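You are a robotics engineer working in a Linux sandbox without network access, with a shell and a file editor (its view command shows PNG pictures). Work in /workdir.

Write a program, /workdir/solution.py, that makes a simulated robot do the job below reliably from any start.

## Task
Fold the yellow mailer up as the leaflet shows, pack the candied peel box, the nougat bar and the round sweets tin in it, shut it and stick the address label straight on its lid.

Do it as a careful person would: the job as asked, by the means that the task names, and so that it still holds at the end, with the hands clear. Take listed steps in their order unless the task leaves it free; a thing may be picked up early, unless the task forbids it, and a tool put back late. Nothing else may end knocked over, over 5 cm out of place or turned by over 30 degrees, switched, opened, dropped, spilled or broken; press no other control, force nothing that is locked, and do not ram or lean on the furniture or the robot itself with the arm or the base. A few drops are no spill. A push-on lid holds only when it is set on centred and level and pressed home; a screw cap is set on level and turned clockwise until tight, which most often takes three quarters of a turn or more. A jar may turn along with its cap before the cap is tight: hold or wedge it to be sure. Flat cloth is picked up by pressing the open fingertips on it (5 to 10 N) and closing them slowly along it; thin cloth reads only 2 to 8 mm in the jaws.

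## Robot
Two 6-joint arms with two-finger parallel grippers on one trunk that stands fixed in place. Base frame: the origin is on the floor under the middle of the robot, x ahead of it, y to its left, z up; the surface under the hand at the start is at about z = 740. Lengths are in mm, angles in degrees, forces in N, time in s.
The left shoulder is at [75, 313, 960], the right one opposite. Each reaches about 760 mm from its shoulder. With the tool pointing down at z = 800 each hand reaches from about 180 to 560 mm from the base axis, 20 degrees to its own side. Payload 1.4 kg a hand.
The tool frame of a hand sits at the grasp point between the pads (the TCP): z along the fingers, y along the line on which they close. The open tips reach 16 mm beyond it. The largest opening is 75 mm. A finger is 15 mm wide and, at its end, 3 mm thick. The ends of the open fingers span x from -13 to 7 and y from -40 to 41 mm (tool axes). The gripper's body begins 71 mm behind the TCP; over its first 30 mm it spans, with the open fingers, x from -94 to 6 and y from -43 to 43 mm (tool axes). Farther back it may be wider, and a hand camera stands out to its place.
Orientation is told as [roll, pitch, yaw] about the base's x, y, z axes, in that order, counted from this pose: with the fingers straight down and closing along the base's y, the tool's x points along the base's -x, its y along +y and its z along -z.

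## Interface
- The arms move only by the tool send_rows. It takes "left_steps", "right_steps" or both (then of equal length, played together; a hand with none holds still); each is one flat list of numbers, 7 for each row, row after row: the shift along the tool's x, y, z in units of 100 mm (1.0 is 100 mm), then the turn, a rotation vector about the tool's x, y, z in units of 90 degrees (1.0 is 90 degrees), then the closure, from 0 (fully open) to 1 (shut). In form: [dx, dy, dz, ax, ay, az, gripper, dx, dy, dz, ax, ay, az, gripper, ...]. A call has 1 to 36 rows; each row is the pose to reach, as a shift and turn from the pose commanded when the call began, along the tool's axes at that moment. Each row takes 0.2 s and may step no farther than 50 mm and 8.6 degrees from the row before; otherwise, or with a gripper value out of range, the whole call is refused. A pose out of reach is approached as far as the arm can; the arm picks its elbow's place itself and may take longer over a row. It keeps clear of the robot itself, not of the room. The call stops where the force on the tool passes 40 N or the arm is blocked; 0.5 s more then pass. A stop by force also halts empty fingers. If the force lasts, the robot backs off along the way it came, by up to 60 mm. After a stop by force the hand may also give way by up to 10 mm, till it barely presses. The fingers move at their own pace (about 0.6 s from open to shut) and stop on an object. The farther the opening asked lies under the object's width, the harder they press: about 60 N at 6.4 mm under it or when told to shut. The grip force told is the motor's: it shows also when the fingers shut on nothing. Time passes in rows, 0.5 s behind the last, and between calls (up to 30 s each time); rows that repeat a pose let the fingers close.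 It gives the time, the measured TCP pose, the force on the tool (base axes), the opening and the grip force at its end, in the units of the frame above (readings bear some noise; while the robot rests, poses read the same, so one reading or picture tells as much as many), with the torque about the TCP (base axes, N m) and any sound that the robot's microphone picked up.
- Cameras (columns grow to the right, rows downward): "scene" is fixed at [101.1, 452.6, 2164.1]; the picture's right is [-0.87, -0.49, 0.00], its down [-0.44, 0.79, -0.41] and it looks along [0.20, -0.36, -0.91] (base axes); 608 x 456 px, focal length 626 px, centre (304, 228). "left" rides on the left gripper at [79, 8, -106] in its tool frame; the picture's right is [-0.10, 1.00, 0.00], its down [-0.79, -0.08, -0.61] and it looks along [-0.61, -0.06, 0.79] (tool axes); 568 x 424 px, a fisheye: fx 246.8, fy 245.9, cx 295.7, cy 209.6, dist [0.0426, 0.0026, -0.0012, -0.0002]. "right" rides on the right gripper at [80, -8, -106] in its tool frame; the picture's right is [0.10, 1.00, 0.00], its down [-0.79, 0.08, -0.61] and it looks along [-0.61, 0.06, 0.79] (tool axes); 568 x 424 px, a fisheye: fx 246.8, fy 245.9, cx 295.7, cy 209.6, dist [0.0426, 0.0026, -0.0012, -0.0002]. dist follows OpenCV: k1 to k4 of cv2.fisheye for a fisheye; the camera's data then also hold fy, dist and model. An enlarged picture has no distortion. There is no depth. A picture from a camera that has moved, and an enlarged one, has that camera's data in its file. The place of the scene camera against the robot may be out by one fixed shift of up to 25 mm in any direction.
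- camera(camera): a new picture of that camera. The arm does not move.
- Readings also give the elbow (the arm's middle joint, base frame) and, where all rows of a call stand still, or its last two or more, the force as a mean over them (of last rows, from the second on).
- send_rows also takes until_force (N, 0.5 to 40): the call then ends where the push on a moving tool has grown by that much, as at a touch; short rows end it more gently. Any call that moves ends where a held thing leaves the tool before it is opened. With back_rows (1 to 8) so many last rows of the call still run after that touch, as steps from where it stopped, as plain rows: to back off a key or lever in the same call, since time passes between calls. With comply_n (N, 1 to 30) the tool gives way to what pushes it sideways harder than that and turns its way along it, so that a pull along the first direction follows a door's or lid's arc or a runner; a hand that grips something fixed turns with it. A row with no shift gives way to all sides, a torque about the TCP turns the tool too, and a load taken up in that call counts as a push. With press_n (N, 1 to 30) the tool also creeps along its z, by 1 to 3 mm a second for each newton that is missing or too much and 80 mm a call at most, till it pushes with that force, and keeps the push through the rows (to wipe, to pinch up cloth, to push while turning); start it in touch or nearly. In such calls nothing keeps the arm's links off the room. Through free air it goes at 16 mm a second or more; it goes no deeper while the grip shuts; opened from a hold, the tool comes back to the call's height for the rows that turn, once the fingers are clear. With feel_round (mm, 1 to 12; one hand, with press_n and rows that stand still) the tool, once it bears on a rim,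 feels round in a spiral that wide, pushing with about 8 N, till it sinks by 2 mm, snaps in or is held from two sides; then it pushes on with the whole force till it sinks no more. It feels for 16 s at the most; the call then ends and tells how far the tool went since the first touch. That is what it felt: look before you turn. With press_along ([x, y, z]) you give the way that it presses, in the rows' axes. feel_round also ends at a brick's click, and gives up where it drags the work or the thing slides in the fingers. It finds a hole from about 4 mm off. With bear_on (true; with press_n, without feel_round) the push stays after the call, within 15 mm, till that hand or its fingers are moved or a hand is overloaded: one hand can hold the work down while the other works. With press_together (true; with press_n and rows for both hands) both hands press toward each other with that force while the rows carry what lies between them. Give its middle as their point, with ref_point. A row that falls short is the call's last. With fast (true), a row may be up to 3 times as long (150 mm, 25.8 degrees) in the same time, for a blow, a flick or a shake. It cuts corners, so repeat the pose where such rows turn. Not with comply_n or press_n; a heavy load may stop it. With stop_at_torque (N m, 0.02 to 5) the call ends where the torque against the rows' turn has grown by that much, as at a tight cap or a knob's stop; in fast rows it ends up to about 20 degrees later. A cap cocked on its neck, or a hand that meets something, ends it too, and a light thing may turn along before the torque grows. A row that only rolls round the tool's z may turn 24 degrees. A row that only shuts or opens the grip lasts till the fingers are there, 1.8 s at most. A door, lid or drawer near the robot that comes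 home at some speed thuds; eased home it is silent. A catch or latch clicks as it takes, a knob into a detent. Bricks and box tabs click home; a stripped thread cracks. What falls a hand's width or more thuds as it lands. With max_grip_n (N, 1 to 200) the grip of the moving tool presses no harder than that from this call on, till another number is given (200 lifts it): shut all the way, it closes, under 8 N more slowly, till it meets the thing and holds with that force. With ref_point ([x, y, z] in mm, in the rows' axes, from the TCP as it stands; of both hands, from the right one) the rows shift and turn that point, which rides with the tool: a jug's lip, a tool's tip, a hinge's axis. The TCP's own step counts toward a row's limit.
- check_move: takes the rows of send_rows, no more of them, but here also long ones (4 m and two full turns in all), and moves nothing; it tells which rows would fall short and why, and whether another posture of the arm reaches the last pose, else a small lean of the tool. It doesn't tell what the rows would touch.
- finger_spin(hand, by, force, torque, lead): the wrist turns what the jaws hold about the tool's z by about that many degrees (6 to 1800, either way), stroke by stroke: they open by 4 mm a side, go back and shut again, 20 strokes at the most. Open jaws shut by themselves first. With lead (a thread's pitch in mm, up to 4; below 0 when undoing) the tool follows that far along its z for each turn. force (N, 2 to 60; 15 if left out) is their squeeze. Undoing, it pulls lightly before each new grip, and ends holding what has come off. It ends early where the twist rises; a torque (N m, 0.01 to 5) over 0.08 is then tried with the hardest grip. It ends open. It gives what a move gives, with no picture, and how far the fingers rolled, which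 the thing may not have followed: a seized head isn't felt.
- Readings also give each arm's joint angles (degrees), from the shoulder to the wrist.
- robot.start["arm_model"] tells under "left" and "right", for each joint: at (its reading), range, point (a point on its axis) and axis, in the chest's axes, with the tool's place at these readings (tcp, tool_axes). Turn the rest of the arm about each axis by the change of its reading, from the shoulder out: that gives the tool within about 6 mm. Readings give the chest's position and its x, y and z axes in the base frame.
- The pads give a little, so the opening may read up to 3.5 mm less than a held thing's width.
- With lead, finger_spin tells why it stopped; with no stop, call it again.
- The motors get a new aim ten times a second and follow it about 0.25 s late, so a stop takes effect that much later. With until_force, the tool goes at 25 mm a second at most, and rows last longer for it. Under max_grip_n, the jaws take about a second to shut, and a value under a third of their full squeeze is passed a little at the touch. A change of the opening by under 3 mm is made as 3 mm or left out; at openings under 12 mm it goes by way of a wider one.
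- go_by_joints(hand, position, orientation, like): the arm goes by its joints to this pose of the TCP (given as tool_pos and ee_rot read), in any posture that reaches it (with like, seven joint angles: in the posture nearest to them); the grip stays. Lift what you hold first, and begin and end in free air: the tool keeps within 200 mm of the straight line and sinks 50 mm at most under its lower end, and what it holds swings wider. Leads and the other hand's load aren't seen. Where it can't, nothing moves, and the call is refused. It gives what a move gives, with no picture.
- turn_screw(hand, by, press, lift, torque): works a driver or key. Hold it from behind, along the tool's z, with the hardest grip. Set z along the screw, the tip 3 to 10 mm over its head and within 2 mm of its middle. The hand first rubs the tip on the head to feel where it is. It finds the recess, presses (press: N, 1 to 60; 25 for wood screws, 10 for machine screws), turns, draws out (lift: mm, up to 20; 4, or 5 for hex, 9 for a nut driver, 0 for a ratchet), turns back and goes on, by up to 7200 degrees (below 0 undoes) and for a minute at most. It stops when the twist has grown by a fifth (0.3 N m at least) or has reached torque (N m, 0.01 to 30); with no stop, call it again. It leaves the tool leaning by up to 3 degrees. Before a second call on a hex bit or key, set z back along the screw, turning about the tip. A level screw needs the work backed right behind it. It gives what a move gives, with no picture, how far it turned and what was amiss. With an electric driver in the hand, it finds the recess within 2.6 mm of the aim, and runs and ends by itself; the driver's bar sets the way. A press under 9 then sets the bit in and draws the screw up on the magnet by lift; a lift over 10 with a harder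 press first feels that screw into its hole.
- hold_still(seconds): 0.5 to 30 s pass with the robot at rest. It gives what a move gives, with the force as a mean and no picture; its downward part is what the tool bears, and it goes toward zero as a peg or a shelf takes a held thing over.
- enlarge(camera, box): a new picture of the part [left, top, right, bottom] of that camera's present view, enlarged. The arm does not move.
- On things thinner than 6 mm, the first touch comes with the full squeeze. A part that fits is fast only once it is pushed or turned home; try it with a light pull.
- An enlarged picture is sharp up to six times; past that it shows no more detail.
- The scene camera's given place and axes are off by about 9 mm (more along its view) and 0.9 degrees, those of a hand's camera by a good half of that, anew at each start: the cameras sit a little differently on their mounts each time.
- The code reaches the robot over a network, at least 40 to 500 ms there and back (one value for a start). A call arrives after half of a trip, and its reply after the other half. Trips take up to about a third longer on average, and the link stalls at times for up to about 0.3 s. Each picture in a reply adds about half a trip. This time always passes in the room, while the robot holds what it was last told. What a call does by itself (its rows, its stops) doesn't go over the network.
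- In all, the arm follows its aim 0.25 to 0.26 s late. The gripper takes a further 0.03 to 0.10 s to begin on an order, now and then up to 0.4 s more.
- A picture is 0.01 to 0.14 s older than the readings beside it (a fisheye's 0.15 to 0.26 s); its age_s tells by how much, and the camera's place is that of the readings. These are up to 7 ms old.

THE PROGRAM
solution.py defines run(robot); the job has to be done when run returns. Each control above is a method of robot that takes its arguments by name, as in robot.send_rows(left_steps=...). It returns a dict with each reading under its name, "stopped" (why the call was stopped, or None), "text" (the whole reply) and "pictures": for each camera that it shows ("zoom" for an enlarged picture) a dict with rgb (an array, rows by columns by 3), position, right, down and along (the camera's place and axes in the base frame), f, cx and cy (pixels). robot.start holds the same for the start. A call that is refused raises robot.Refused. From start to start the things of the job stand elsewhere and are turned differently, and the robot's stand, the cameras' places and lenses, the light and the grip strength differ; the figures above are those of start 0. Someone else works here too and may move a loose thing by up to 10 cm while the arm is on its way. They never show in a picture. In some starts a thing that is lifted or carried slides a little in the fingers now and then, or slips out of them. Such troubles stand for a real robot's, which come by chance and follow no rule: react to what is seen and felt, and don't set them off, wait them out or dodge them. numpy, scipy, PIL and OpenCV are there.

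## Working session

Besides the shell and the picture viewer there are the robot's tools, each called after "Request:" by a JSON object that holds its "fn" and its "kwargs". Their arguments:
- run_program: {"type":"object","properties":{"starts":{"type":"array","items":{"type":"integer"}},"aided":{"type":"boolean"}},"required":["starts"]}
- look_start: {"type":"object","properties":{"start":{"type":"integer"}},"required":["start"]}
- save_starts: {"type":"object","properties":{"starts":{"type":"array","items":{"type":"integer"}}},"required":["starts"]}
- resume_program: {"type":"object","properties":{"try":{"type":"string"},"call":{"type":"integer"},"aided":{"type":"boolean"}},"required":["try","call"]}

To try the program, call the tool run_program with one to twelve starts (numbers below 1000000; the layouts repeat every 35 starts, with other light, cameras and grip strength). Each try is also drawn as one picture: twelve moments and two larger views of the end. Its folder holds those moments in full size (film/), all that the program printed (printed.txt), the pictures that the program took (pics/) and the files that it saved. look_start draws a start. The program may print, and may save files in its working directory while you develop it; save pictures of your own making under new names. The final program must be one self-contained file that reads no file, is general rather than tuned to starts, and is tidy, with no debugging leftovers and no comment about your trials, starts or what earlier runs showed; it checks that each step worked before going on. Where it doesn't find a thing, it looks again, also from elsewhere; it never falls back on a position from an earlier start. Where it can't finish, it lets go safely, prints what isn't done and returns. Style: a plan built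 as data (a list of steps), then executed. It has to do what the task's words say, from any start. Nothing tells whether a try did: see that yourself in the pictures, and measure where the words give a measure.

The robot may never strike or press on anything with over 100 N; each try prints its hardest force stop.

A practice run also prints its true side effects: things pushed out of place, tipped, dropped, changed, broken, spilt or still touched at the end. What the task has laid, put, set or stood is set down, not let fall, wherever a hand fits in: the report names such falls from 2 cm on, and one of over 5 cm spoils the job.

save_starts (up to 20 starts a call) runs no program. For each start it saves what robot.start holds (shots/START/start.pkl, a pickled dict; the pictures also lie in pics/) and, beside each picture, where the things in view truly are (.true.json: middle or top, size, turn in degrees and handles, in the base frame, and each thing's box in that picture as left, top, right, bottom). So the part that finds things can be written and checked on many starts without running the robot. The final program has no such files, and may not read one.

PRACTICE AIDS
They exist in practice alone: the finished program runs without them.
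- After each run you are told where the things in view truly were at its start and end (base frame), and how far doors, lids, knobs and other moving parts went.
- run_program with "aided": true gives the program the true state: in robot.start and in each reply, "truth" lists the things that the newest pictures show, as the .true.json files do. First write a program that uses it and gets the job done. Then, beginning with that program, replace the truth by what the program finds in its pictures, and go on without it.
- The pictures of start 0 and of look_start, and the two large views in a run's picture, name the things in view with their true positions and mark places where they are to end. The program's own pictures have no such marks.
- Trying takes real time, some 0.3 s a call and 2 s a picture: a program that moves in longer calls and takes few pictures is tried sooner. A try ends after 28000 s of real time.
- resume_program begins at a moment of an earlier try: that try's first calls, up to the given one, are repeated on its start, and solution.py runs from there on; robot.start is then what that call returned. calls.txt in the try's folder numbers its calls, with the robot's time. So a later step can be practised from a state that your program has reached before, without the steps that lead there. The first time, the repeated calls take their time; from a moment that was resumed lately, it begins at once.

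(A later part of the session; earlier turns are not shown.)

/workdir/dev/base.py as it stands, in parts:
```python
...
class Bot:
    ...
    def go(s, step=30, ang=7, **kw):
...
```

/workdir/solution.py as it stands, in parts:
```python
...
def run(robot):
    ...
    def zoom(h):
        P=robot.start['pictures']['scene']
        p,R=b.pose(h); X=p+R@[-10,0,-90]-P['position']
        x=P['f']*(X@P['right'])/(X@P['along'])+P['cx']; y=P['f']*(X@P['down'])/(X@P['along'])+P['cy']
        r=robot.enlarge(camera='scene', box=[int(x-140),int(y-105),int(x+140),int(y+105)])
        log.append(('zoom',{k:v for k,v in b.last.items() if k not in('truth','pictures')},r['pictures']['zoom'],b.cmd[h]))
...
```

```bash
cd /workdir; cat > dev/kin.py <<'EOF'
import numpy as np, cv2
from scipy.spatial.transform import Rotation as Rot
from scipy.optimize import least_squares

DOWN = np.diag([-1., 1., -1.])
SIDE = {'left': -1, 'right': 1}
LIMITS = np.array([[-148, 173], [-88, 118], [2, 175], [-88, 88], [2, 178], [-118, 118]], float)


def rot(axis, degrees):
    axis = np.asarray(axis, float)
    return Rot.from_rotvec(axis / np.linalg.norm(axis) * degrees, degrees=True).as_matrix()


def rpy2R(rpy):
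    return Rot.from_euler('xyz', rpy, degrees=True).as_matrix() @ DOWN


def R2rpy(R):
    return Rot.from_matrix(R @ DOWN).as_euler('xyz', degrees=True)


def rigid(R=np.eye(3), p=(0, 0, 0)):
    T = np.eye(4)
    T[:3, :3], T[:3, 3] = R, p
    return T


def twist(x):
    """Rigid motion from a shift (mm) and a rotation vector (degrees)."""
    return rigid(Rot.from_rotvec(np.radians(x[3:6])).as_matrix(), x[:3])


def untwist(T):
    return np.r_[T[:3, 3], Rot.from_matrix(T[:3, :3]).as_rotvec(degrees=True)]


def apply(T, X):
    return np.asarray(X, float) @ T[:3, :3].T + T[:3, 3]


inv = np.linalg.inv


def arm_frames(hand, q):
    """Points and axes of the six joints, and the tool's pose, in the base frame."""
    s = SIDE[hand]
    points = np.array([[60, 0, 0], [80, 0, 0], [80, 0, 264], [20, 0, 509], [20, 0, 583], [20, 0, 583.]]) + [0, -300 * s, 960]
    axes = np.array([[0, 0, s], [0, 1, 0], [0, 1, 0], [0, 1, 0], [s, 0, 0], [0, 1, 0.]])
    T, P, A = np.eye(4), [], []
    for p, a, angle in zip(points, axes, np.radians(q)):
        P.append(apply(T, p))
        A.append(T[:3, :3] @ a)
        R = cv2.Rodrigues(a * angle)[0]
        T = T @ rigid(R, p - R @ p)
    tool = rigid(np.array([[1, 0, 0], [0, 0, s], [0, -s, 0.]]), [64, -133.7 * s, 1543])
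    return np.array(P), np.array(A), T @ tool


def arm_joints(hand, T):
    """Joint angles of the elbow-up posture for a tool pose, or None where the arm is too short."""
    s = SIDE[hand]
    wrist = apply(T, [-44, 0, -166.3]) - [60, -300 * s, 960]
    heading = np.arctan2(wrist[1], wrist[0])
    out, across = np.array([np.cos(heading), np.sin(heading), 0]), np.array([-np.sin(heading), np.cos(heading), 0])
    z = T[:3, 2]
    pitch = np.arctan2(z @ out, z[2])
    if pitch < -0.5:
        pitch += 2 * np.pi
    q5 = np.arccos(np.clip(s * (z @ across), -1, 1))
    r, h = wrist @ out - 20 - 74 * np.sin(pitch), wrist[2] - 74 * np.cos(pitch)
    upper, fore, crank = 264., np.hypot(245, 60), np.arctan2(60, 245)
    c = (r * r + h * h - upper ** 2 - fore ** 2) / (2 * upper * fore)
    if abs(c) > 1:
        return None
    bend = np.arccos(c)
    q2 = np.arctan2(r, h) - np.arctan2(fore * np.sin(bend), upper + fore * np.cos(bend))
    q3 = bend + crank
    q = np.degrees([s * heading, q2, q3, pitch - q2 - q3, q5, 0])
    R = arm_frames(hand, q)[2][:3, :3].T @ T[:3, :3]
    q[5] = s * np.degrees(np.arctan2(R[1, 0], R[0, 0]))
    return q


def joint_margin(hand, T):
    q = arm_joints(hand, T)
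    return -99. if q is None else float(np.min(np.minimum(q - LIMITS[:, 0], LIMITS[:, 1] - q)))
EOF
cat > dev/vis.py <<'EOF'
from kin import *

CARD = 2.7          # thickness of the card


class View:
    """A picture with its camera; `pose` takes camera axes (right, down, along) to the base frame."""

    def __init__(self, picture):
        self.rgb = picture['rgb']
        R = Rot.from_matrix(np.array([picture['right'], picture['down'], picture['along']]).T).as_matrix()
        self.told = rigid(R, picture['position'])
        self.pose = self.told.copy()
        self.f = np.array([picture['f'], picture.get('fy', picture['f'])])
        self.centre = np.array([picture['cx'], picture['cy']]) - 0.5
        self.dist = picture.get('dist')
        smooth = cv2.GaussianBlur(self.rgb.astype(np.float32), (0, 0), 0.7)
        r, g, b = smooth[..., 0], smooth[..., 1], smooth[..., 2]
        self.bright = np.maximum(r, g)
        self.yellow = (g - b) / (r + g + b + 30) * 3

    def project(self, X, pose=None):
        pose = self.pose if pose is None else pose
        c = (np.asarray(X, float) - pose[:3, 3]) @ pose[:3, :3]
        if self.dist is None:
            return c[..., :2] / c[..., 2:] * self.f + self.centre
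        r = np.hypot(c[..., 0], c[..., 1]) + 1e-9
        t = np.minimum(np.arctan2(r, c[..., 2]), 1.6)
        k = self.dist
        d = t * (1 + t ** 2 * (k[0] + t ** 2 * (k[1] + t ** 2 * (k[2] + t ** 2 * k[3]))))
        return c[..., :2] * (d / r)[..., None] * self.f + self.centre

    def sample(self, image, px, outside=0):
        px = np.asarray(px, np.float32)
        flat = px.reshape(px.shape[0], -1, 2)
        out = cv2.remap(image, flat[..., 0], flat[..., 1], cv2.INTER_LINEAR, borderValue=outside)
        return out.reshape(px.shape[:-1] + image.shape[2:])


HALF = [(0, -115.5), (7.5, -118.5), (11, -126.3), (84.9, -126.3), (84.9, -124.5), (109.5, -122.5), (134.4, -108.5), (134.4, -60.5),
        (130.5, -56.5), (86, -56.5), (86, -54.5), (93, -54.8), (161.3, -54.8), (161.3, -51), (237.9, -48), (237.9, 48), (161.3, 51),
        (161.3, 54.8), (93, 54.8), (86, 54.5), (86, 56.5), (130.5, 56.5), (134.4, 60.5), (134.4, 108.5), (109.5, 122.8), (84.9, 124.5), (84.9, 126.8),
        (76.6, 126.8), (76.6, 129), (88, 130.5), (99, 135), (110, 142), (125, 156), (140, 173), (140, 201.5), (76.6, 223.5), (76.6, 229.6),
        (71.8, 229.6), (71.8, 274), (70, 284), (65.5, 290.5), (58, 294.8), (49, 296), (0, 296)]
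OUTLINE = np.array(HALF + [(-u, v) for u, v in HALF[-2:0:-1]])


def edge_samples(polygon, step=5., shortest=10.):
    """Points along a counter-clockwise polygon's longer sides, with their outward normals."""
    points, normals, ids = [], [], []
    for i, (a, b) in enumerate(zip(polygon, np.roll(polygon, -1, 0))):
        length = np.linalg.norm(b - a)
        if length >= shortest:
            d = (b - a) / length
            for t in np.linspace(3, length - 3, int(length / step)):
                points.append(a + t * d)
                normals.append([d[1], -d[0]])
                ids.append(i)
    return np.array(points), np.array(normals), np.array(ids)


def blank_samples():
    p, n, ids = edge_samples(OUTLINE)
    slit = (np.abs(np.abs(p[:, 1]) - 55.5) < 3) & (np.abs(p[:, 0]) < 138)
    tab = (np.abs(p[:, 0]) > 237) & (np.abs(np.abs(p[:, 1]) - 28) < 13)
    keep = ~slit & ~tab
    return np.c_[p[keep], np.full(keep.sum(), CARD)], np.c_[n[keep], np.zeros(keep.sum())], ids[keep]


def find_edges(view, pose, X, N, reach):
    """Where yellow ends near each model point: pixels, image normals and which were found."""
    px = view.project(X, pose)
    along = view.project(X + np.cross([0, 0, 1.], N), pose) - px
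    n = np.c_[along[:, 1], -along[:, 0]]
    n /= np.linalg.norm(n, axis=1, keepdims=True) + 1e-9
    n *= np.sign(np.sum(n * (view.project(X + N, pose) - px), 1, keepdims=True))
    ts = np.arange(-reach - 3, reach + 3.01, 0.5)
    line = px[:, None] + ts[None, :, None] * n[:, None]
    y, v = view.sample(view.yellow, line), view.sample(view.bright, line)
    drop = (y[:, 4:-8] - y[:, 8:-4]) * (np.minimum(v[:, :-12], v[:, 12:]) > 0.45 * v[:, :-12].clip(90))
    k = np.argmax(drop, 1).clip(1, drop.shape[1] - 2)
    i = np.arange(len(k))
    a, b, c = drop[i, k - 1], drop[i, k], drop[i, k + 1]
    t = ts[k + 6] + 0.5 * np.clip((a - c) / (2 * np.minimum(a - 2 * b + c, -1e-6)), -1, 1)
    return px + t[:, None] * n, n, (b > 0.1) & (b >= np.maximum(a, c))


def fit_camera(view, T, reaches=(20, 10, 5, 3, 2)):
    """Camera pose that lays the flat blank at T over its picture."""
    X, N, _ = blank_samples()
    X, N = apply(T, X), N @ T[:3, :3].T
    pose = view.pose
    for reach in reaches:
        px, n, ok = find_edges(view, pose, X, N, reach)
        def errors(x):
            return np.r_[np.sum((view.project(X[ok], pose @ twist(x)) - px[ok]) * n[ok], 1), x * 0.003]
        fit = least_squares(errors, np.zeros(6), loss='cauchy', f_scale=reach / 5, x_scale=[1, 1, 1, .2, .2, .2])
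        pose = pose @ twist(fit.x)
    return pose, fit.fun[:-6], ok
EOF
cat > /tmp/f.py <<'EOF'
import sys,pickle; sys.path.insert(0,'dev')
from vis import *
log=pickle.load(open('runs/005_start7/log.pkl','rb'))[3:]
T=rigid(rot([0,0,1],-110.05),[415.1,-39.6,740])
out=[];res=[];E={}
ids=blank_samples()[2]
for h,r,P,cmd in log:
    v=View(P); pose,e,ok=fit_camera(v,T,(30,20,10,5,3,2))
    tool=rigid(rpy2R(r[h+'_ee_rot']),r[h+'_tool_pos']); q=np.delete(r[h+'_joint angles'],2)
    mount=inv(tool)@v.told
    true=pose@inv(mount)
    print(h,ok.sum(),round(np.median(np.abs(e)),2),np.round(true[:3,3]-tool[:3,3],1),np.round(untwist(true@inv(tool))[3:],1),np.round(q),np.round(untwist(inv(tool)@arm_frames(h,q)[2]),1)[:3],np.round(np.abs(arm_joints(h,tool)-q).max(),1),np.round(tool[:3,3]-cmd[0],1))
    res.append((h,q,tool,mount,pose,ok.sum(),np.median(np.abs(e))))
    im=v.rgb[:,:,::-1].copy()
    for p in v.project(apply(T,blank_samples()[0]),pose)[ok]: cv2.circle(im,tuple(np.round(p).astype(int)),1,(255,0,0),-1)
    out.append(im)
pickle.dump(res,open('/tmp/res.pkl','wb'))
cv2.imwrite('pics/t.png',np.vstack([np.hstack(out[i:i+3]) for i in (0,18)]))
EOF
python3 /tmp/f.py
```

```text
right 152 0.28 [-12.4  -8.4   8.2] [ 3.1 -0.3 -3.4] [ 47.  36.  94.  32. 106. -36.] [ 0.1 -0.3  0.2] 0.0 [-1.5  0.8  1. ]
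right 209 0.32 [-13.7  -0.3  11. ] [ 1.5 -0.8 -3.6] [18. 28. 97. 42. 74. 29.] [ 0.3 -0.   0.2] 0.1 [-0.3 -1.5 -6.3]
right 202 0.29 [-6.9 -4.1  4.5] [ 2.5 -0.8 -4.6] [39. 66. 22. 87. 99.  7.] [-0.2  0.2 -0.4] 0.4 [ -9.1 -24.1   1. ]
right 207 0.31 [-15.3  -4.8   7.4] [ 3.2 -0.8 -3.9] [ 47.  26. 111.  29. 103.   5.] [-0.2 -0.  -0.1] 0.1 [-24.4  -0.3 -14.9]
right 190 0.34 [-7.2 -9.5  7.9] [ 0.2  0.8 -3.4] [ 24.  35.  78.  63.  57. -23.] [ 0.3 -0.4  0.3] 0.2 [-20.3 -21.9  -9.1]
right 159 0.33 [-14.7  -3.8   9.8] [ 2.1 -0.  -3.9] [ 28.  29. 108.  21.  77.  18.] [0.  0.2 0.3] 0.1 [-22.8 -14.5 -17.4]
right 236 0.44 [-14.6   2.6   8.9] [ 2.8 -1.3 -3.4] [ 27.  10. 114.  39.  93.  17.] [-0.7  0.3 -0.3] 0.1 [-31.4  -5.5 -21.9]
right 145 0.3 [-12.2 -11.2   6.4] [ 1.5  1.6 -2.4] [ 25.  21. 117.  11.  56. -12.] [ 0.1 -0.4  0.1] 0.1 [-25.3 -14.7  -9. ]
right 203 0.33 [-7.4  7.1  9.9] [ 1.6 -2.3 -4.3] [ 32.  16. 109.  60.  92.  46.] [-0.2 -0.2  0.3] 0.1 [-34.5  -0.6 -16.9]
right 269 0.38 [-17.7   1.8   8.4] [ 3.8 -0.3 -2.9] [ 45.  12. 123.  10. 104.  54.] [-0.4 -0.5  0.1] 0.1 [-10.8  -5.9  -0.7]
right 158 0.32 [-13.1  -6.7   7.9] [ 2.1  1.3 -3.2] [ 38.  19. 122.   4.  77.  -4.] [0.4 0.2 0.3] 0.1 [-16.7  -4.4  -2.5]
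right 219 0.29 [-11.5  -9.8   9.8] [ 3.2  0.2 -3.2] [ 38.  -2. 142.  13.  92. -30.] [-0.5 -0.2 -0.1] 0.1 [-31.6   6.8 -19.2]
right 222 0.22 [ -7.  -11.2   9.3] [ 1.6  0.  -3.4] [ 24.   9. 125.  32.  74. -52.] [-0.1  0.2  0.5] 0.1 [-40.1  -8.1 -24.1]
right 192 0.31 [ -9.4 -11.3   7.6] [ 1.7  0.4 -3.5] [ 25.  30.  88.  42.  73. -31.] [ 0.1  0.3 -0.2] 0.1 [-21.5 -30.5 -11.8]
right 176 0.27 [ -9.4 -14.5   4. ] [ 1.1  1.7 -2.2] [ 14.  12. 126.  23.  42. -36.] [-0.2  0.2  0.1] 0.0 [-31.2  -8.9 -21.7]
right 204 0.33 [ -1.  -11.1   8.4] [ 0.  -1.2 -4.3] [ 18.  54.  66.  74.  75. -59.] [-0.2 -0.  -0.2] 0.1 [-39.9 -16.8 -22.6]
left 194 0.42 [ 6.3  6.9 -8.1] [ 1.3  3.  -0.8] [ 48.  17. 101.  54. 114.  35.] [ 0.3  0.3 -0.1] 0.1 [-4.5  4.3  0.8]
left 175 0.3 [-2.3 -0.6 -9.8] [ 1.   1.9 -1.5] [ 30.  34.  89.  41.  74. -50.] [-0.1  0.1  0.1] 0.0 [-2.1  1.1  4.7]
left 166 0.34 [  5.9   4.8 -10.5] [ 0.6  2.1 -1.1] [ 37.  12. 118.  28.  79.  46.] [-0.5 -0.2 -0.1] 0.1 [ 0.9  0.7 -3.6]
left 182 0.39 [ 2.3  2.3 -9.6] [ 0.3  2.  -1.2] [31. 43. 62. 59. 74. 36.] [-0.5  0.1 -0.3] 0.1 [-1.3  1.5  4.1]
left 199 0.29 [  8.4   7.  -13.9] [ 1.9  2.4 -1.3] [ 52.  26.  91.  40. 111.  34.] [ 0.2 -0.3 -0.1] 0.1 [-0.8 -0.8 -7.9]
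left 104 0.34 [ -2.3   3.6 -12. ] [ 1.1  2.3 -1.4] [39. 70. 25. 70. 78. -6.] [0.2 0.2 0.3] 0.1 [1.  1.  2.8]
left 125 0.28 [ -5.4   0.3 -11.5] [ 0.7  2.5 -1.3] [ 38.  71.  20.  84.  84. -15.] [ 0.2 -0.3 -0.1] 0.5 [ 3.6 -5.6  6. ]
left 128 0.23 [ -2.2   3.6 -11.1] [ 0.7  2.1 -1.2] [ 38.  72.  17.  85.  84. -15.] [0.  0.3 0.2] 0.1 [-20.1  25.8 -16.6]
left 158 0.26 [-3.5 -4.  -6.9] [ 0.2  1.9 -0.8] [ 16.  37. 103.  33.  56. -97.] [-0.1  0.2 -0.2] 0.1 [ 70.7  70.8 -46. ]
left 130 0.37 [-0.5 -2.7 -5.6] [ 0.4  1.8 -1.1] [ 21.  19. 128.  26.  52. -80.] [-0.2  0.2 -0.3] 0.1 [ 26.4 158.8 -30.3]
left 86 0.27 [ 2.9  1.7 -6.6] [ 0.3  1.8 -1.4] [ 32.  64.  29.  84.  49. -55.] [-0.4  0.1 -0.2] 0.2 [-37.5  50.7 -12.4]
left 83 0.25 [ 1.4 -1.4 -5.8] [ 0.5  1.9 -1.3] [ 29.  64.  36.  85.  48. -65.] [-0.3 -0.1  0.1] 0.4 [ 42.2 -75.  -30.8]
left 126 0.32 [  3.2   9.7 -13.5] [ 1.4  2.6 -1.1] [46. 73. 17. 74. 98. 10.] [-0.  -0.4 -0.1] 1.1 [-11.6 -68.8  -6.1]
left 129 0.3 [ -0.6   7.1 -13.3] [ 1.6  2.5 -1.3] [ 44.  74.  14.  77.  94. -10.] [0.  0.1 0. ] 1.7 [  -2.2 -109.3  -33.1]
left 133 0.26 [ -0.2   7.4 -13.2] [ 1.6  2.5 -1.3] [ 44.  74.  14.  77.  94. -10.] [0.3 0.2 0.1] 3.0 [ 0.7 -7.3 13. ]
left 171 0.36 [-2.6 -3.3 -8.5] [ 0.6  1.7 -1.2] [ 19.  37.  85.  38.  54. -63.] [-0.5 -0.1  0. ] 0.1 [121.3  19.  -12.5]
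```

View /workdir/pics/t.png

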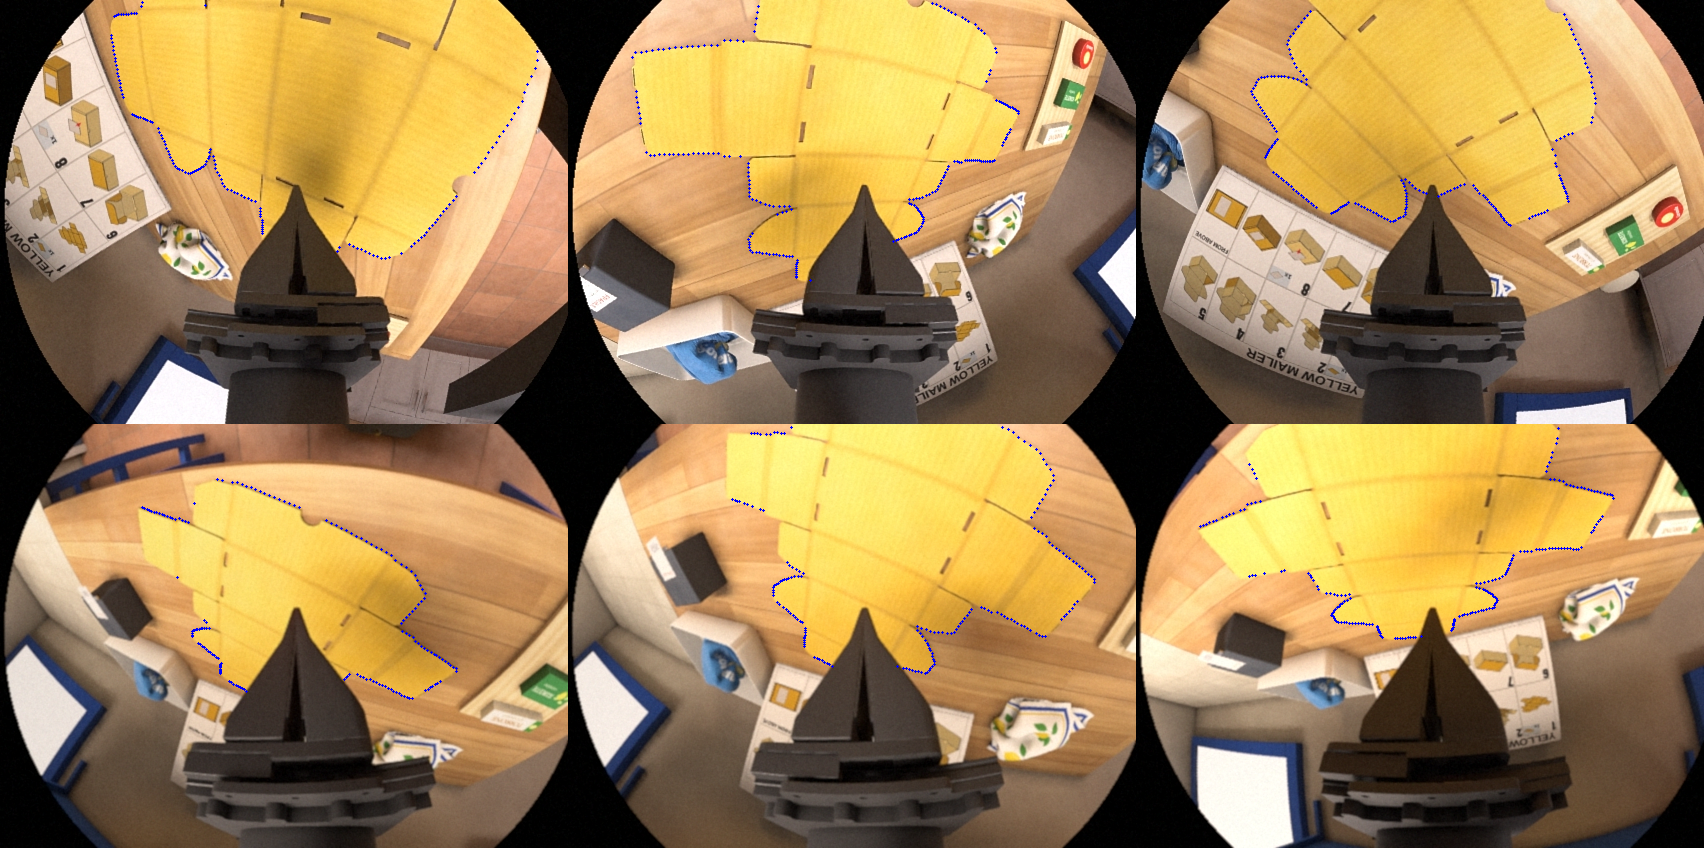

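```bash
cd /workdir; cat > /tmp/f2.py <<'EOF'
import sys,pickle; sys.path.insert(0,'dev')
from vis import *
np.set_printoptions(suppress=True,linewidth=200)
res=pickle.load(open('/tmp/res.pkl','rb'))
def grav(h,q):
    P,A,T=arm_frames(h,q)
    ms=[(1.4,(P[1]+P[2])/2,1),(1.0,(P[2]+P[3])/2,2),(0.4,(P[3]+P[4])/2,3),(0.35,P[4],4),(0.65,apply(T,[-35,0,-95]),5)]
    return np.array([sum(m*9.81e-3*np.cross(c-P[j],[0,0,-1])@A[j] for m,c,k in ms if k>=j) for j in range(6)])
for name in ('off','off+mount','off+mount+grav','off+mount+grav+play','off+mount+gain'):
  for h in ('right','left'):
    D=[r for r in res if r[0]==h]
    G=[grav(h,r[1]) for r in D]
    def f(x,full=False):
        E=[]
        for (_,q,tool,mount,pose,n,_),g in zip(D,G):
            dq=x[:6].copy()
            if 'grav' in name: dq+=x[12:18]*g
            if 'play' in name: dq+=x[18:24]*np.tanh(g/0.1)
            if 'gain' in name: dq+=x[12:18]*(q-[30,30,90,40,90,0])/90
            T=arm_frames(h,q+dq)[2]@inv(arm_frames(h,q)[2])@tool
            M=twist(x[6:12]) if 'mount' in name else np.eye(4)
            Tt=twist(np.r_[x[24:26],0,0,0,x[26]])@pose@inv(mount@M)
            E.append(np.r_[Tt[:3,3]-T[:3,3],untwist(Tt@inv(T))[3:]*3])
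        if full: return np.array(E)
        return np.r_[np.ravel(E),x[:24]*0.1,x[24:]*1]
    s=least_squares(f,np.zeros(27)); E=f(s.x,True)
    print(name,h,'rms',np.round(E.std(0),2),'\n  ',np.round(s.x,2))
    if name=='off+mount+grav': print(np.round(E,1).T)
print(np.round(res[0][3],3),np.round(res[-1][3],3))
EOF
python3 /tmp/f2.py
```

```text
off right rms [4.69 4.93 2.84 0.8  1.22 0.85] 
   [ 2.18 -1.13  0.09 -0.78 -0.66  3.54 -0.   -0.    0.    0.    0.   -0.   -0.    0.    0.   -0.   -0.    0.    0.    0.    0.    0.    0.    0.   -0.46  5.04  2.82]
off left rms [3.22 2.66 1.57 1.17 0.66 0.79] 
   [-1.46  1.52 -0.41  1.74 -0.93 -1.36 -0.   -0.    0.    0.   -0.   -0.    0.    0.    0.    0.    0.    0.    0.    0.   -0.    0.    0.    0.   -0.31 -0.29  1.31]
off+mount right rms [1.51 1.63 1.34 0.75 0.94 0.8 ] 
   [  0.99  -0.12   0.53  -2.18  -0.39   2.31   2.65   0.6  -15.14  -0.06  -0.66   1.36   0.    -0.    -0.     0.    -0.     0.    -0.    -0.     0.     0.     0.     0.     0.27  -0.02   1.38]
off+mount left rms [2.66 1.78 1.1  0.56 0.53 0.62] 
   [-0.96  1.33 -1.08  2.25 -0.84 -2.59 -1.77 -0.55  6.59  0.26  0.38 -1.02 -0.    0.    0.   -0.   -0.    0.    0.   -0.    0.   -0.   -0.    0.   -0.42 -1.61  0.52]
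off+mount+grav right rms [1.36 1.48 0.87 0.51 0.62 0.82] 
   [  0.59  -2.16   1.16  -2.02  -0.31   2.69   1.92  -1.75 -13.54  -0.15  -0.39   1.16  -0.     0.15  -0.05   1.07   0.8    0.59  -0.     0.    -0.    -0.    -0.    -0.     0.26  -0.4    0.94]
[[-1.9 -2.2  3.8 -1.4 -0.1 -0.5 -0.4  0.3  1.1 -1.2  0.7  0.2 -0.1  1.   0.3  0. ]
 [ 0.6  0.2 -3.4 -1.5  1.1 -0.1  2.5  0.4  0.1 -0.1  3.2 -0.5  0.4 -0.5 -1.2 -0.8]
 [-0.  -0.4 -1.7 -1.   0.7  0.  -0.7  0.2 -0.3 -0.6  0.8  1.3  0.4  0.4 -0.2  2. ]
 [ 0.1 -0.3  0.9  0.2 -1.  -0.5  0.2 -0.4 -0.5  0.2 -1.2  0.  -0.2 -0.2  0.2  0.4]
 [-0.4 -1.2  0.3 -0.5  0.4 -0.6 -0.1  0.3  0.1 -0.3  0.3  0.7  0.2 -0.5  1.2 -1.2]
 [ 0.6  0.8 -1.9 -0.5  0.2 -1.1  1.   1.  -0.4  0.2 -0.5  0.8  0.7  0.2  0.8 -0.8]]
off+mount+grav left rms [2.4  1.65 0.96 0.67 0.86 0.56] 
   [-1.08  1.15 -1.89  2.28 -0.75 -2.49 -2.26 -1.8   8.11  0.07  0.2  -1.02 -0.    0.01  0.13  1.58  0.95  4.48  0.    0.   -0.    0.   -0.   -0.   -0.43 -1.58  0.58]
[[ 0.5 -1.1  2.  -0.3  2.4 -2.3 -5.1 -2.  -1.   0.5  5.2  3.6  1.  -1.4 -1.  -0.7]
 [ 1.5 -0.9  1.8 -1.4  0.9 -0.8 -3.7 -0.6 -1.5  1.1  2.2 -0.3  2.6  0.9  1.3 -1.6]
 [-0.2  0.6 -1.   1.3 -2.9 -0.  -0.3  0.3  1.1 -0.4  0.4  0.4 -0.6 -0.3 -0.3  0.8]
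 [-0.1  0.1 -1.5 -0.6 -1.1  0.1  0.3 -0.1 -0.2  0.1  0.1  1.7 -0.4  0.4  0.3  0. ]
 [ 0.7 -2.  -0.1 -0.4 -0.6 -0.3  0.  -1.4  0.2  0.2  0.8  1.3 -0.2 -0.7 -0.5 -1.7]
 [ 1.  -0.7  0.7  0.1  0.2 -0.1 -0.4  0.1  0.6 -0.1 -1.2 -0.9  0.5 -0.  -0.1 -0.3]]
off+mount+grav+play right rms [1.32 1.44 0.89 0.56 0.64 0.82] 
   [  0.59  -1.07   0.66  -2.05  -0.33   2.64   1.99  -1.66 -13.59  -0.16  -0.45   1.18  -0.     0.15  -0.08   0.72   0.92  -0.05   0.    -1.07   0.66   0.17  -0.03   0.12   0.25  -0.38   0.92]
off+mount+grav+play left rms [1.87 1.48 1.   0.74 1.26 0.58] 
   [-1.03  0.67 -1.48  2.19 -0.79 -2.17 -1.62 -1.49  8.37 -0.05  0.04 -0.78 -0.   -0.01  0.37 -0.28  7.21  0.03  0.    0.67 -1.48  0.67 -1.19  0.5  -0.47 -1.82  0.56]
off+mount+gain right rms [1.22 1.55 0.78 0.49 0.63 0.8 ] 
   [  0.74  -0.72   0.9   -1.76  -0.37   2.48   2.23  -1.44 -13.85  -0.2   -0.54   1.28  -0.46   0.53  -0.92  -1.85  -0.59   0.02  -0.     0.    -0.    -0.     0.    -0.     0.26  -0.26   1.08]
off+mount+gain left rms [2.37 1.54 1.17 0.55 0.52 0.74] 
   [-0.84  1.58 -0.92  1.97 -0.95 -2.46 -2.27  0.58  4.63  0.13  0.44 -0.91 -2.03 -1.19 -1.16 -1.04 -0.75 -0.08 -0.   -0.   -0.    0.    0.   -0.   -0.53 -2.05  0.63]
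[[   0.097   -0.788   -0.609   76.475]
 [   0.995    0.077    0.058   -7.51 ]
 [   0.001   -0.611    0.791 -102.72 ]
 [   0.       0.       0.       1.   ]] [[  -0.099   -0.786   -0.61    78.309]
 [   0.995   -0.078   -0.061    7.496]
 [   0.001   -0.613    0.79  -105.844]
 [   0.       0.       0.       1.   ]]
```

```bash
cd /workdir; cat > /tmp/f3.py <<'EOF'
import sys,pickle; sys.path.insert(0,'dev')
from vis import *
np.set_printoptions(suppress=True,linewidth=200)
exec(open('/tmp/f2.py').read().split("for name in")[0].split("res=pickle")[0])
res=pickle.load(open('/tmp/res.pkl','rb'))
log=pickle.load(open('runs/005_start7/log.pkl','rb'))[3:]
exec('def grav'+open('/tmp/f2.py').read().split("for name in")[0].split("def grav")[1])
for h in ('right','left'):
    D=[r for r in res if r[0]==h]; L=[l for l in log if l[0]==h]
    Q=np.array([r[1] for r in D]); S=np.sign(np.diff(Q,axis=0,prepend=Q[:1]))
    F=np.array([np.r_[l[1][h+'_mean force'],l[1][h+'_wrist_torque']] for l in L])
    G=[grav(h,r[1]) for r in D]
    TQ=[]
    for q,f in zip(Q,F):
        P,A,T=arm_frames(h,q); TQ.append([ (np.cross(T[:3,3]-P[j],f[:3])*1e-3+f[3:])@A[j] for j in range(6)])
    TQ=np.array(TQ)
    for name in ('','dir','tq','grav dir','grav tq','len','len grav dir'):
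        def f(x,full=False):
            E=[]
            for (_,q,tool,mount,pose,n,_),g,s,tq in zip(D,G,S,TQ):
                dq=x[:6].copy()
                if 'grav' in name: dq+=x[12:18]*g
                if 'dir' in name: dq+=x[18:24]*s
                if 'tq' in name: dq+=x[18:24]*tq
                T=arm_frames(h,q+dq)[2]@inv(arm_frames(h,q)[2])@tool
                if 'len' in name: T=twist(np.r_[x[27:30],x[30:32]/5,0])@T
                Tt=twist(np.r_[x[24:26],0,0,0,x[26]])@pose@inv(mount@twist(x[6:12]))
                E.append(np.r_[Tt[:3,3]-T[:3,3],untwist(Tt@inv(T))[3:]*3])
            if full: return np.array(E)
            return np.r_[np.ravel(E),x[:24]*0.1,x[24:27]*1,x[27:]*0.1]
        s=least_squares(f,np.zeros(32)); E=f(s.x,True)
        print(name,h,'rms',np.round(E.std(0),2),'\n  ',np.round(s.x,2))
    print(np.round(TQ,2).T)
EOF
python3 /tmp/f3.py
```

```text
 right rms [1.51 1.63 1.34 0.75 0.94 0.8 ] 
   [  0.99  -0.12   0.53  -2.18  -0.39   2.31   2.65   0.6  -15.14  -0.06  -0.66   1.36  -0.     0.     0.     0.    -0.     0.    -0.    -0.    -0.    -0.     0.     0.     0.27  -0.02   1.38   0.
   0.     0.     0.     0.  ]
dir right rms [1.34 1.1  1.26 0.61 0.79 0.59] 
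   [  1.13   0.09   0.18  -1.98  -0.36   2.51   2.27   0.45 -15.3   -0.12  -0.52   1.18   0.     0.    -0.    -0.    -0.    -0.    -0.22   0.09   0.1   -0.1   -0.05  -0.05   0.24   0.27   1.52   0.
   0.     0.     0.     0.  ]
tq right rms [1.44 1.41 1.31 0.78 0.97 0.81] 
   [  0.93  -0.1    0.51  -2.14  -0.38   2.58   2.36   0.55 -15.46  -0.12  -0.5    1.14   0.    -0.    -0.    -0.     0.    -0.     0.39   0.42  -0.2    0.1   -0.57  -0.18   0.24   0.06   1.33   0.
   0.     0.     0.     0.  ]
grav dir right rms [1.22 1.06 0.76 0.52 0.66 0.56] 
   [  0.72  -1.86   0.52  -1.99  -0.25   2.54   2.39  -1.25 -14.37  -0.21  -0.46   1.3   -0.     0.15   0.05   0.74   0.95  -1.24  -0.2   -0.03   0.07  -0.04  -0.07  -0.09   0.2   -0.05   1.     0.
   0.     0.     0.     0.  ]
grav tq right rms [1.31 1.3  0.73 0.56 0.7  0.82] 
   [  0.57  -2.2    0.93  -1.99  -0.25   2.63   2.39  -1.7  -13.71  -0.18  -0.37   1.25   0.     0.17   0.     0.96   1.    -0.01   0.26   0.02  -0.13   0.04  -0.17  -0.13   0.23  -0.28   0.91   0.
   0.     0.     0.     0.  ]
len right rms [1.42 1.58 0.76 0.75 0.82 0.74] 
   [ -0.14   0.29   1.07  -3.23  -0.73   2.46   1.7   -1.5  -13.9   -0.15  -0.53   1.43  -0.    -0.    -0.    -0.    -0.     0.    -0.     0.    -0.     0.     0.     0.     0.04   0.1    0.3   -3.76
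  -9.72   4.85  -2.7   -0.79]
len grav dir right rms [1.16 1.13 0.68 0.47 0.59 0.53] 
   [ -0.24  -0.7    0.02  -2.56  -0.47   2.52   2.17  -2.   -13.6   -0.21  -0.46   1.42   0.     0.1    0.18   0.62   1.38  -1.35  -0.19  -0.02   0.08  -0.03  -0.06  -0.07   0.01   0.03   0.07  -0.53
  -3.44   3.12  -0.61  -1.75]
[[-0.3  -0.19 -0.13  0.09  0.63 -0.37  0.1   0.37 -0.02 -0.12  0.33 -0.12  0.16  0.07 -0.31 -0.01]
 [ 0.43 -0.27  0.29 -0.16  0.45 -0.21 -0.35  0.14  0.31 -0.42  0.26 -0.08  0.34  0.43 -0.09  0.55]
 [ 1.15 -1.09  0.66 -0.95  1.25 -1.02 -0.96  0.68  0.87 -0.72  1.   -0.69  1.02  1.28 -0.77  1.25]
 [ 0.76 -0.79  0.89 -0.65  0.92 -0.69 -0.64  0.48  0.5  -0.36  0.58 -0.5   0.61  0.91 -0.48  0.97]
 [ 0.03  0.12 -0.03 -0.08 -0.09  0.13 -0.13 -0.16  0.06  0.05 -0.13  0.03 -0.08  0.01  0.17 -0.02]
 [ 0.13  0.03 -0.02  0.01  0.1  -0.04  0.1   0.14 -0.14  0.02  0.05 -0.05  0.18  0.07 -0.04  0.17]]
 left rms [2.66 1.78 1.1  0.56 0.53 0.62] 
   [-0.96  1.33 -1.08  2.25 -0.84 -2.59 -1.78 -0.55  6.59  0.26  0.38 -1.02  0.    0.    0.    0.    0.    0.    0.   -0.   -0.   -0.   -0.    0.   -0.42 -1.61  0.52  0.    0.    0.    0.    0.  ]
dir left rms [2.01 1.06 1.17 0.45 0.68 0.82] 
   [-1.04  1.43 -1.29  2.4  -0.94 -2.13 -0.48 -0.9   6.45  0.2   0.03 -0.51 -0.    0.    0.    0.    0.   -0.   -0.32 -0.01 -0.01 -0.07 -0.25 -0.19 -0.27 -0.92  0.42  0.    0.    0.    0.    0.  ]
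tq left rms [2.57 1.63 1.   0.71 0.69 0.7 ] 
   [-0.94  1.39 -1.15  2.36 -0.88 -2.47 -1.31 -0.5   6.93  0.16  0.35 -0.85  0.    0.   -0.    0.   -0.   -0.   -0.06 -0.11 -0.03  0.1   1.89  0.06 -0.4  -1.54  0.48  0.    0.    0.    0.    0.  ]
grav dir left rms [1.72 0.89 1.08 0.65 0.9  0.73] 
   [-1.06  1.6  -1.6   2.07 -0.76 -1.82 -0.29 -1.02  7.08  0.07 -0.3  -0.4  -0.   -0.02  0.06  1.75 -0.1   3.89 -0.31  0.   -0.    0.11 -0.27 -0.17 -0.25 -0.85  0.4   0.    0.    0.    0.    0.  ]
grav tq left rms [2.3  1.5  0.87 0.81 0.98 0.6 ] 
   [-1.04  1.19 -2.04  2.26 -0.73 -2.37 -1.87 -1.45  8.09  0.02  0.15 -0.9   0.    0.01  0.17  1.48  0.32  5.66 -0.09 -0.11 -0.03  0.14  1.91 -0.48 -0.41 -1.54  0.54  0.    0.    0.    0.    0.  ]
len left rms [2.59 1.68 0.76 0.55 0.57 0.62] 
   [-0.86  1.51 -1.38  2.8  -1.17 -2.16 -1.35  1.96  5.89  0.35  0.25 -0.95 -0.    0.   -0.    0.    0.   -0.   -0.    0.   -0.   -0.   -0.   -0.   -0.13 -0.04  0.62 12.75  3.53 -7.47  0.03 -3.59]
len grav dir left rms [1.67 0.89 0.65 0.53 0.91 0.72] 
   [-1.2   1.59 -0.9   2.43 -1.29 -1.78 -0.46  0.31  6.82  0.14 -0.25 -0.61 -0.    0.01 -0.13  1.87 -0.23  3.11 -0.31 -0.07 -0.05  0.08 -0.3  -0.19 -0.14 -0.06  0.66 13.95  5.52 -6.31  0.95 -4.28]
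[[-0.25  0.44 -0.36  0.56  0.16  0.12  0.23  0.11 -0.31 -0.39  0.76 -0.48  0.   -0.01 -0.   -0.35]
 [ 0.44  0.51 -0.34  0.7  -0.36  0.71 -0.04 -0.08 -0.09 -0.11  0.7  -0.23 -0.11  0.16 -0.06 -0.21]
 [ 1.26  1.33 -1.08  1.56 -1.23  0.95  0.15  0.16 -0.79 -0.82  1.11 -0.88  0.08  0.11 -0.05 -1.08]
 [ 0.87  0.93 -0.68  1.27 -0.91  0.98  0.29  0.35 -0.56 -0.55  1.08 -1.12  0.24  0.07 -0.04 -0.87]
 [ 0.01 -0.15  0.08 -0.13 -0.1  -0.02 -0.11 -0.08  0.13  0.23  0.08  0.07  0.02  0.02  0.02  0.18]
 [-0.15  0.16  0.08 -0.09  0.12  0.05  0.05  0.   -0.05 -0.13  0.07 -0.27 -0.04  0.03  0.03 -0.16]]
```

```bash
cd /workdir
cat > solution.py <<'EOF'
import sys; sys.path.insert(0,'/workdir/dev')
from base import *
import kin
def run(robot):
    b = Bot(robot)
    log=[]
    def rec(h):
        log.append((h,{k:v for k,v in b.last.items() if k not in('truth','pictures')},dict(b.cmd)))
    rng=np.random.default_rng(1)
    rec('start')
    b.go(left=(np.array([330,200,950]), rpy2R([0,0,0]), 0), right=(np.array([330,-200,950]), rpy2R([0,0,0]), 0)); rec('m')
    Z=[]
    for g in (0,1):
        b.go(left=(*b.cmd['left'],g),right=(*b.cmd['right'],g)); b.last=robot.hold_still(seconds=0.8); rec('h')
        for h in ('left','right'):
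            Z.append((h,g,b.last[h+'_grip_width'],robot.enlarge(camera=h,box=[216,130,376,250])['pictures']['zoom'],robot.camera(camera=h)['pictures'][h],b.pose(h)))
    for i in range(14):
        tg={}
        for h,sg in (('right',-1),('left',1)):
            while 1:
                p=np.array([rng.uniform(280,450),rng.uniform(130,260)*sg,rng.uniform(850,950)])
                R=Rot.from_euler('z',-sg*rng.uniform(-10,90),degrees=True).as_matrix()@rpy2R([rng.uniform(-15,15),rng.uniform(-45,0),0])
                if kin.joint_margin(h,kin.rigid(R,p))>15: break
            tg[h]=(p,R,1)
        b.go(**tg); rec('m')
        if i%2: b.last=robot.hold_still(seconds=0.6); rec('h')
        d=rng.normal(size=3); d*=4/np.linalg.norm(d)
        for k in range(2):
            b.go(**{h:(b.cmd[h][0]+d,b.cmd[h][1],1) for h in tg}); rec('s')
    pickle.dump((log,Z),open('log.pkl','wb'))
EOF
```

```text
(no output)
```

Request:
{"fn": "run_program", "kwargs": {"starts": [7]}}

```text
start 7: the program ran to its end; ended at 100 s after 62 calls; force stops 0; side effects: none; picture: runs/006_start7/film.png
truly, at the start (base frame, mm): yellow mailer middle [415.0, -40.0, 741.0], turned -110.0 degrees; candied peel box middle [424.0, 333.0, 757.0], turned -99.0 degrees; yellow mailer inside top [419.0, -41.0, 743.0], turned -110.0 degrees; nougat bar middle [504.0, 326.0, 757.0], turned -92.0 degrees; round sweets tin middle [344.0, 341.0, 757.0], turned -95.0 degrees; address label middle [446.0, -431.0, 815.0], turned -78.0 degrees; label feeder middle [488.0, -422.0, 777.0], turned -78.0 degrees; yellow mailer right inner wall middle [345.0, -231.0, 741.0], turned to 0.0 degrees (shut 90.0, open 0.0); order board middle [424.0, 333.0, 744.0], turned -95.0 degrees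; yellow mailer right wall top middle [359.0, -194.0, 741.0], turned to 0.0 degrees (shut 90.0, open 0.0); yellow mailer right outer wall middle [372.0, -157.0, 741.0], turned to -0.0 degrees (shut 90.0, open 0.0); yellow mailer right back ear middle [461.0, -173.0, 741.0], turned to 0.0 degrees (shut 90.0, open 0.0); yellow mailer right front ear middle [294.0, -111.0, 741.0], turned to -0.0 degrees (shut 90.0, open 0.0); yellow mailer right lid wing middle [547.0, -199.0, 741.0], turned to 0.0 degrees (shut 90.0, open 0.0)
truly, at the end (base frame, mm): yellow mailer middle [415.0, -40.0, 741.0], turned -110.0 degrees; candied peel box middle [424.0, 333.0, 757.0], turned -99.0 degrees; yellow mailer inside top [419.0, -41.0, 743.0], turned -110.0 degrees; nougat bar middle [504.0, 326.0, 757.0], turned -92.0 degrees; round sweets tin middle [344.0, 341.0, 757.0], turned -95.0 degrees; address label middle [446.0, -431.0, 815.0], turned -78.0 degrees; yellow mailer left inner wall middle [485.0, 152.0, 741.0], turned to 0.0 degrees (shut 90.0, open 0.0); yellow mailer left wall top middle [472.0, 115.0, 741.0], turned to 0.0 degrees (shut 90.0, open 0.0); yellow mailer left front ear middle [369.0, 93.0, 741.0], turned to -0.0 degrees (shut 90.0, open 0.0); yellow mailer left outer wall middle [458.0, 78.0, 741.0], turned to -0.0 degrees (shut 90.0, open 0.0); yellow mailer right wall top middle [359.0, -194.0, 741.0], turned to 0.0 degrees (shut 90.0, open 0.0); order board middle [424.0, 333.0, 744.0], turned -95.0 degrees; yellow mailer right inner wall middle [345.0, -231.0, 741.0], turned to 0.0 degrees (shut 90.0, open 0.0); yellow mailer right outer wall middle [372.0, -157.0, 741.0], turned to -0.0 degrees (shut 90.0, open 0.0); yellow mailer right back ear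 middle [461.0, -173.0, 741.0], turned to 0.0 degrees (shut 90.0, open 0.0); yellow mailer left back ear middle [536.0, 32.0, 741.0], turned to 0.0 degrees (shut 90.0, open 0.0)
truly, parts that move: yellow mailer right inner wall turns from 90 (shut) to 0 (open) degrees: 0 at the start, 0 to 0 on the way, 0 at the end; yellow mailer right wall top turns from 90 (shut) to 0 (open) degrees: 0 at the start, 0 to 0 on the way, 0 at the end; yellow mailer right outer wall turns from 90 (shut) to 0 (open) degrees: -0 at the start, -0 to -0 on the way, -0 at the end; yellow mailer right back ear turns from 90 (shut) to 0 (open) degrees: 0 at the start, 0 to 0 on the way, 0 at the end; yellow mailer right front ear turns from 90 (shut) to 0 (open) degrees: -0 at the start, -0 to -0 on the way, -0 at the end; yellow mailer right lid wing turns from 90 (shut) to 0 (open) degrees: 0 at the start, 0 to 0 on the way, 0 at the end; yellow mailer left front ear turns from 90 (shut) to 0 (open) degrees: -0 at the start, -0 to -0 on the way, -0 at the end; yellow mailer left inner wall turns from 90 (shut) to 0 (open) degrees: 0 at the start, 0 to 0 on the way, 0 at the end
```

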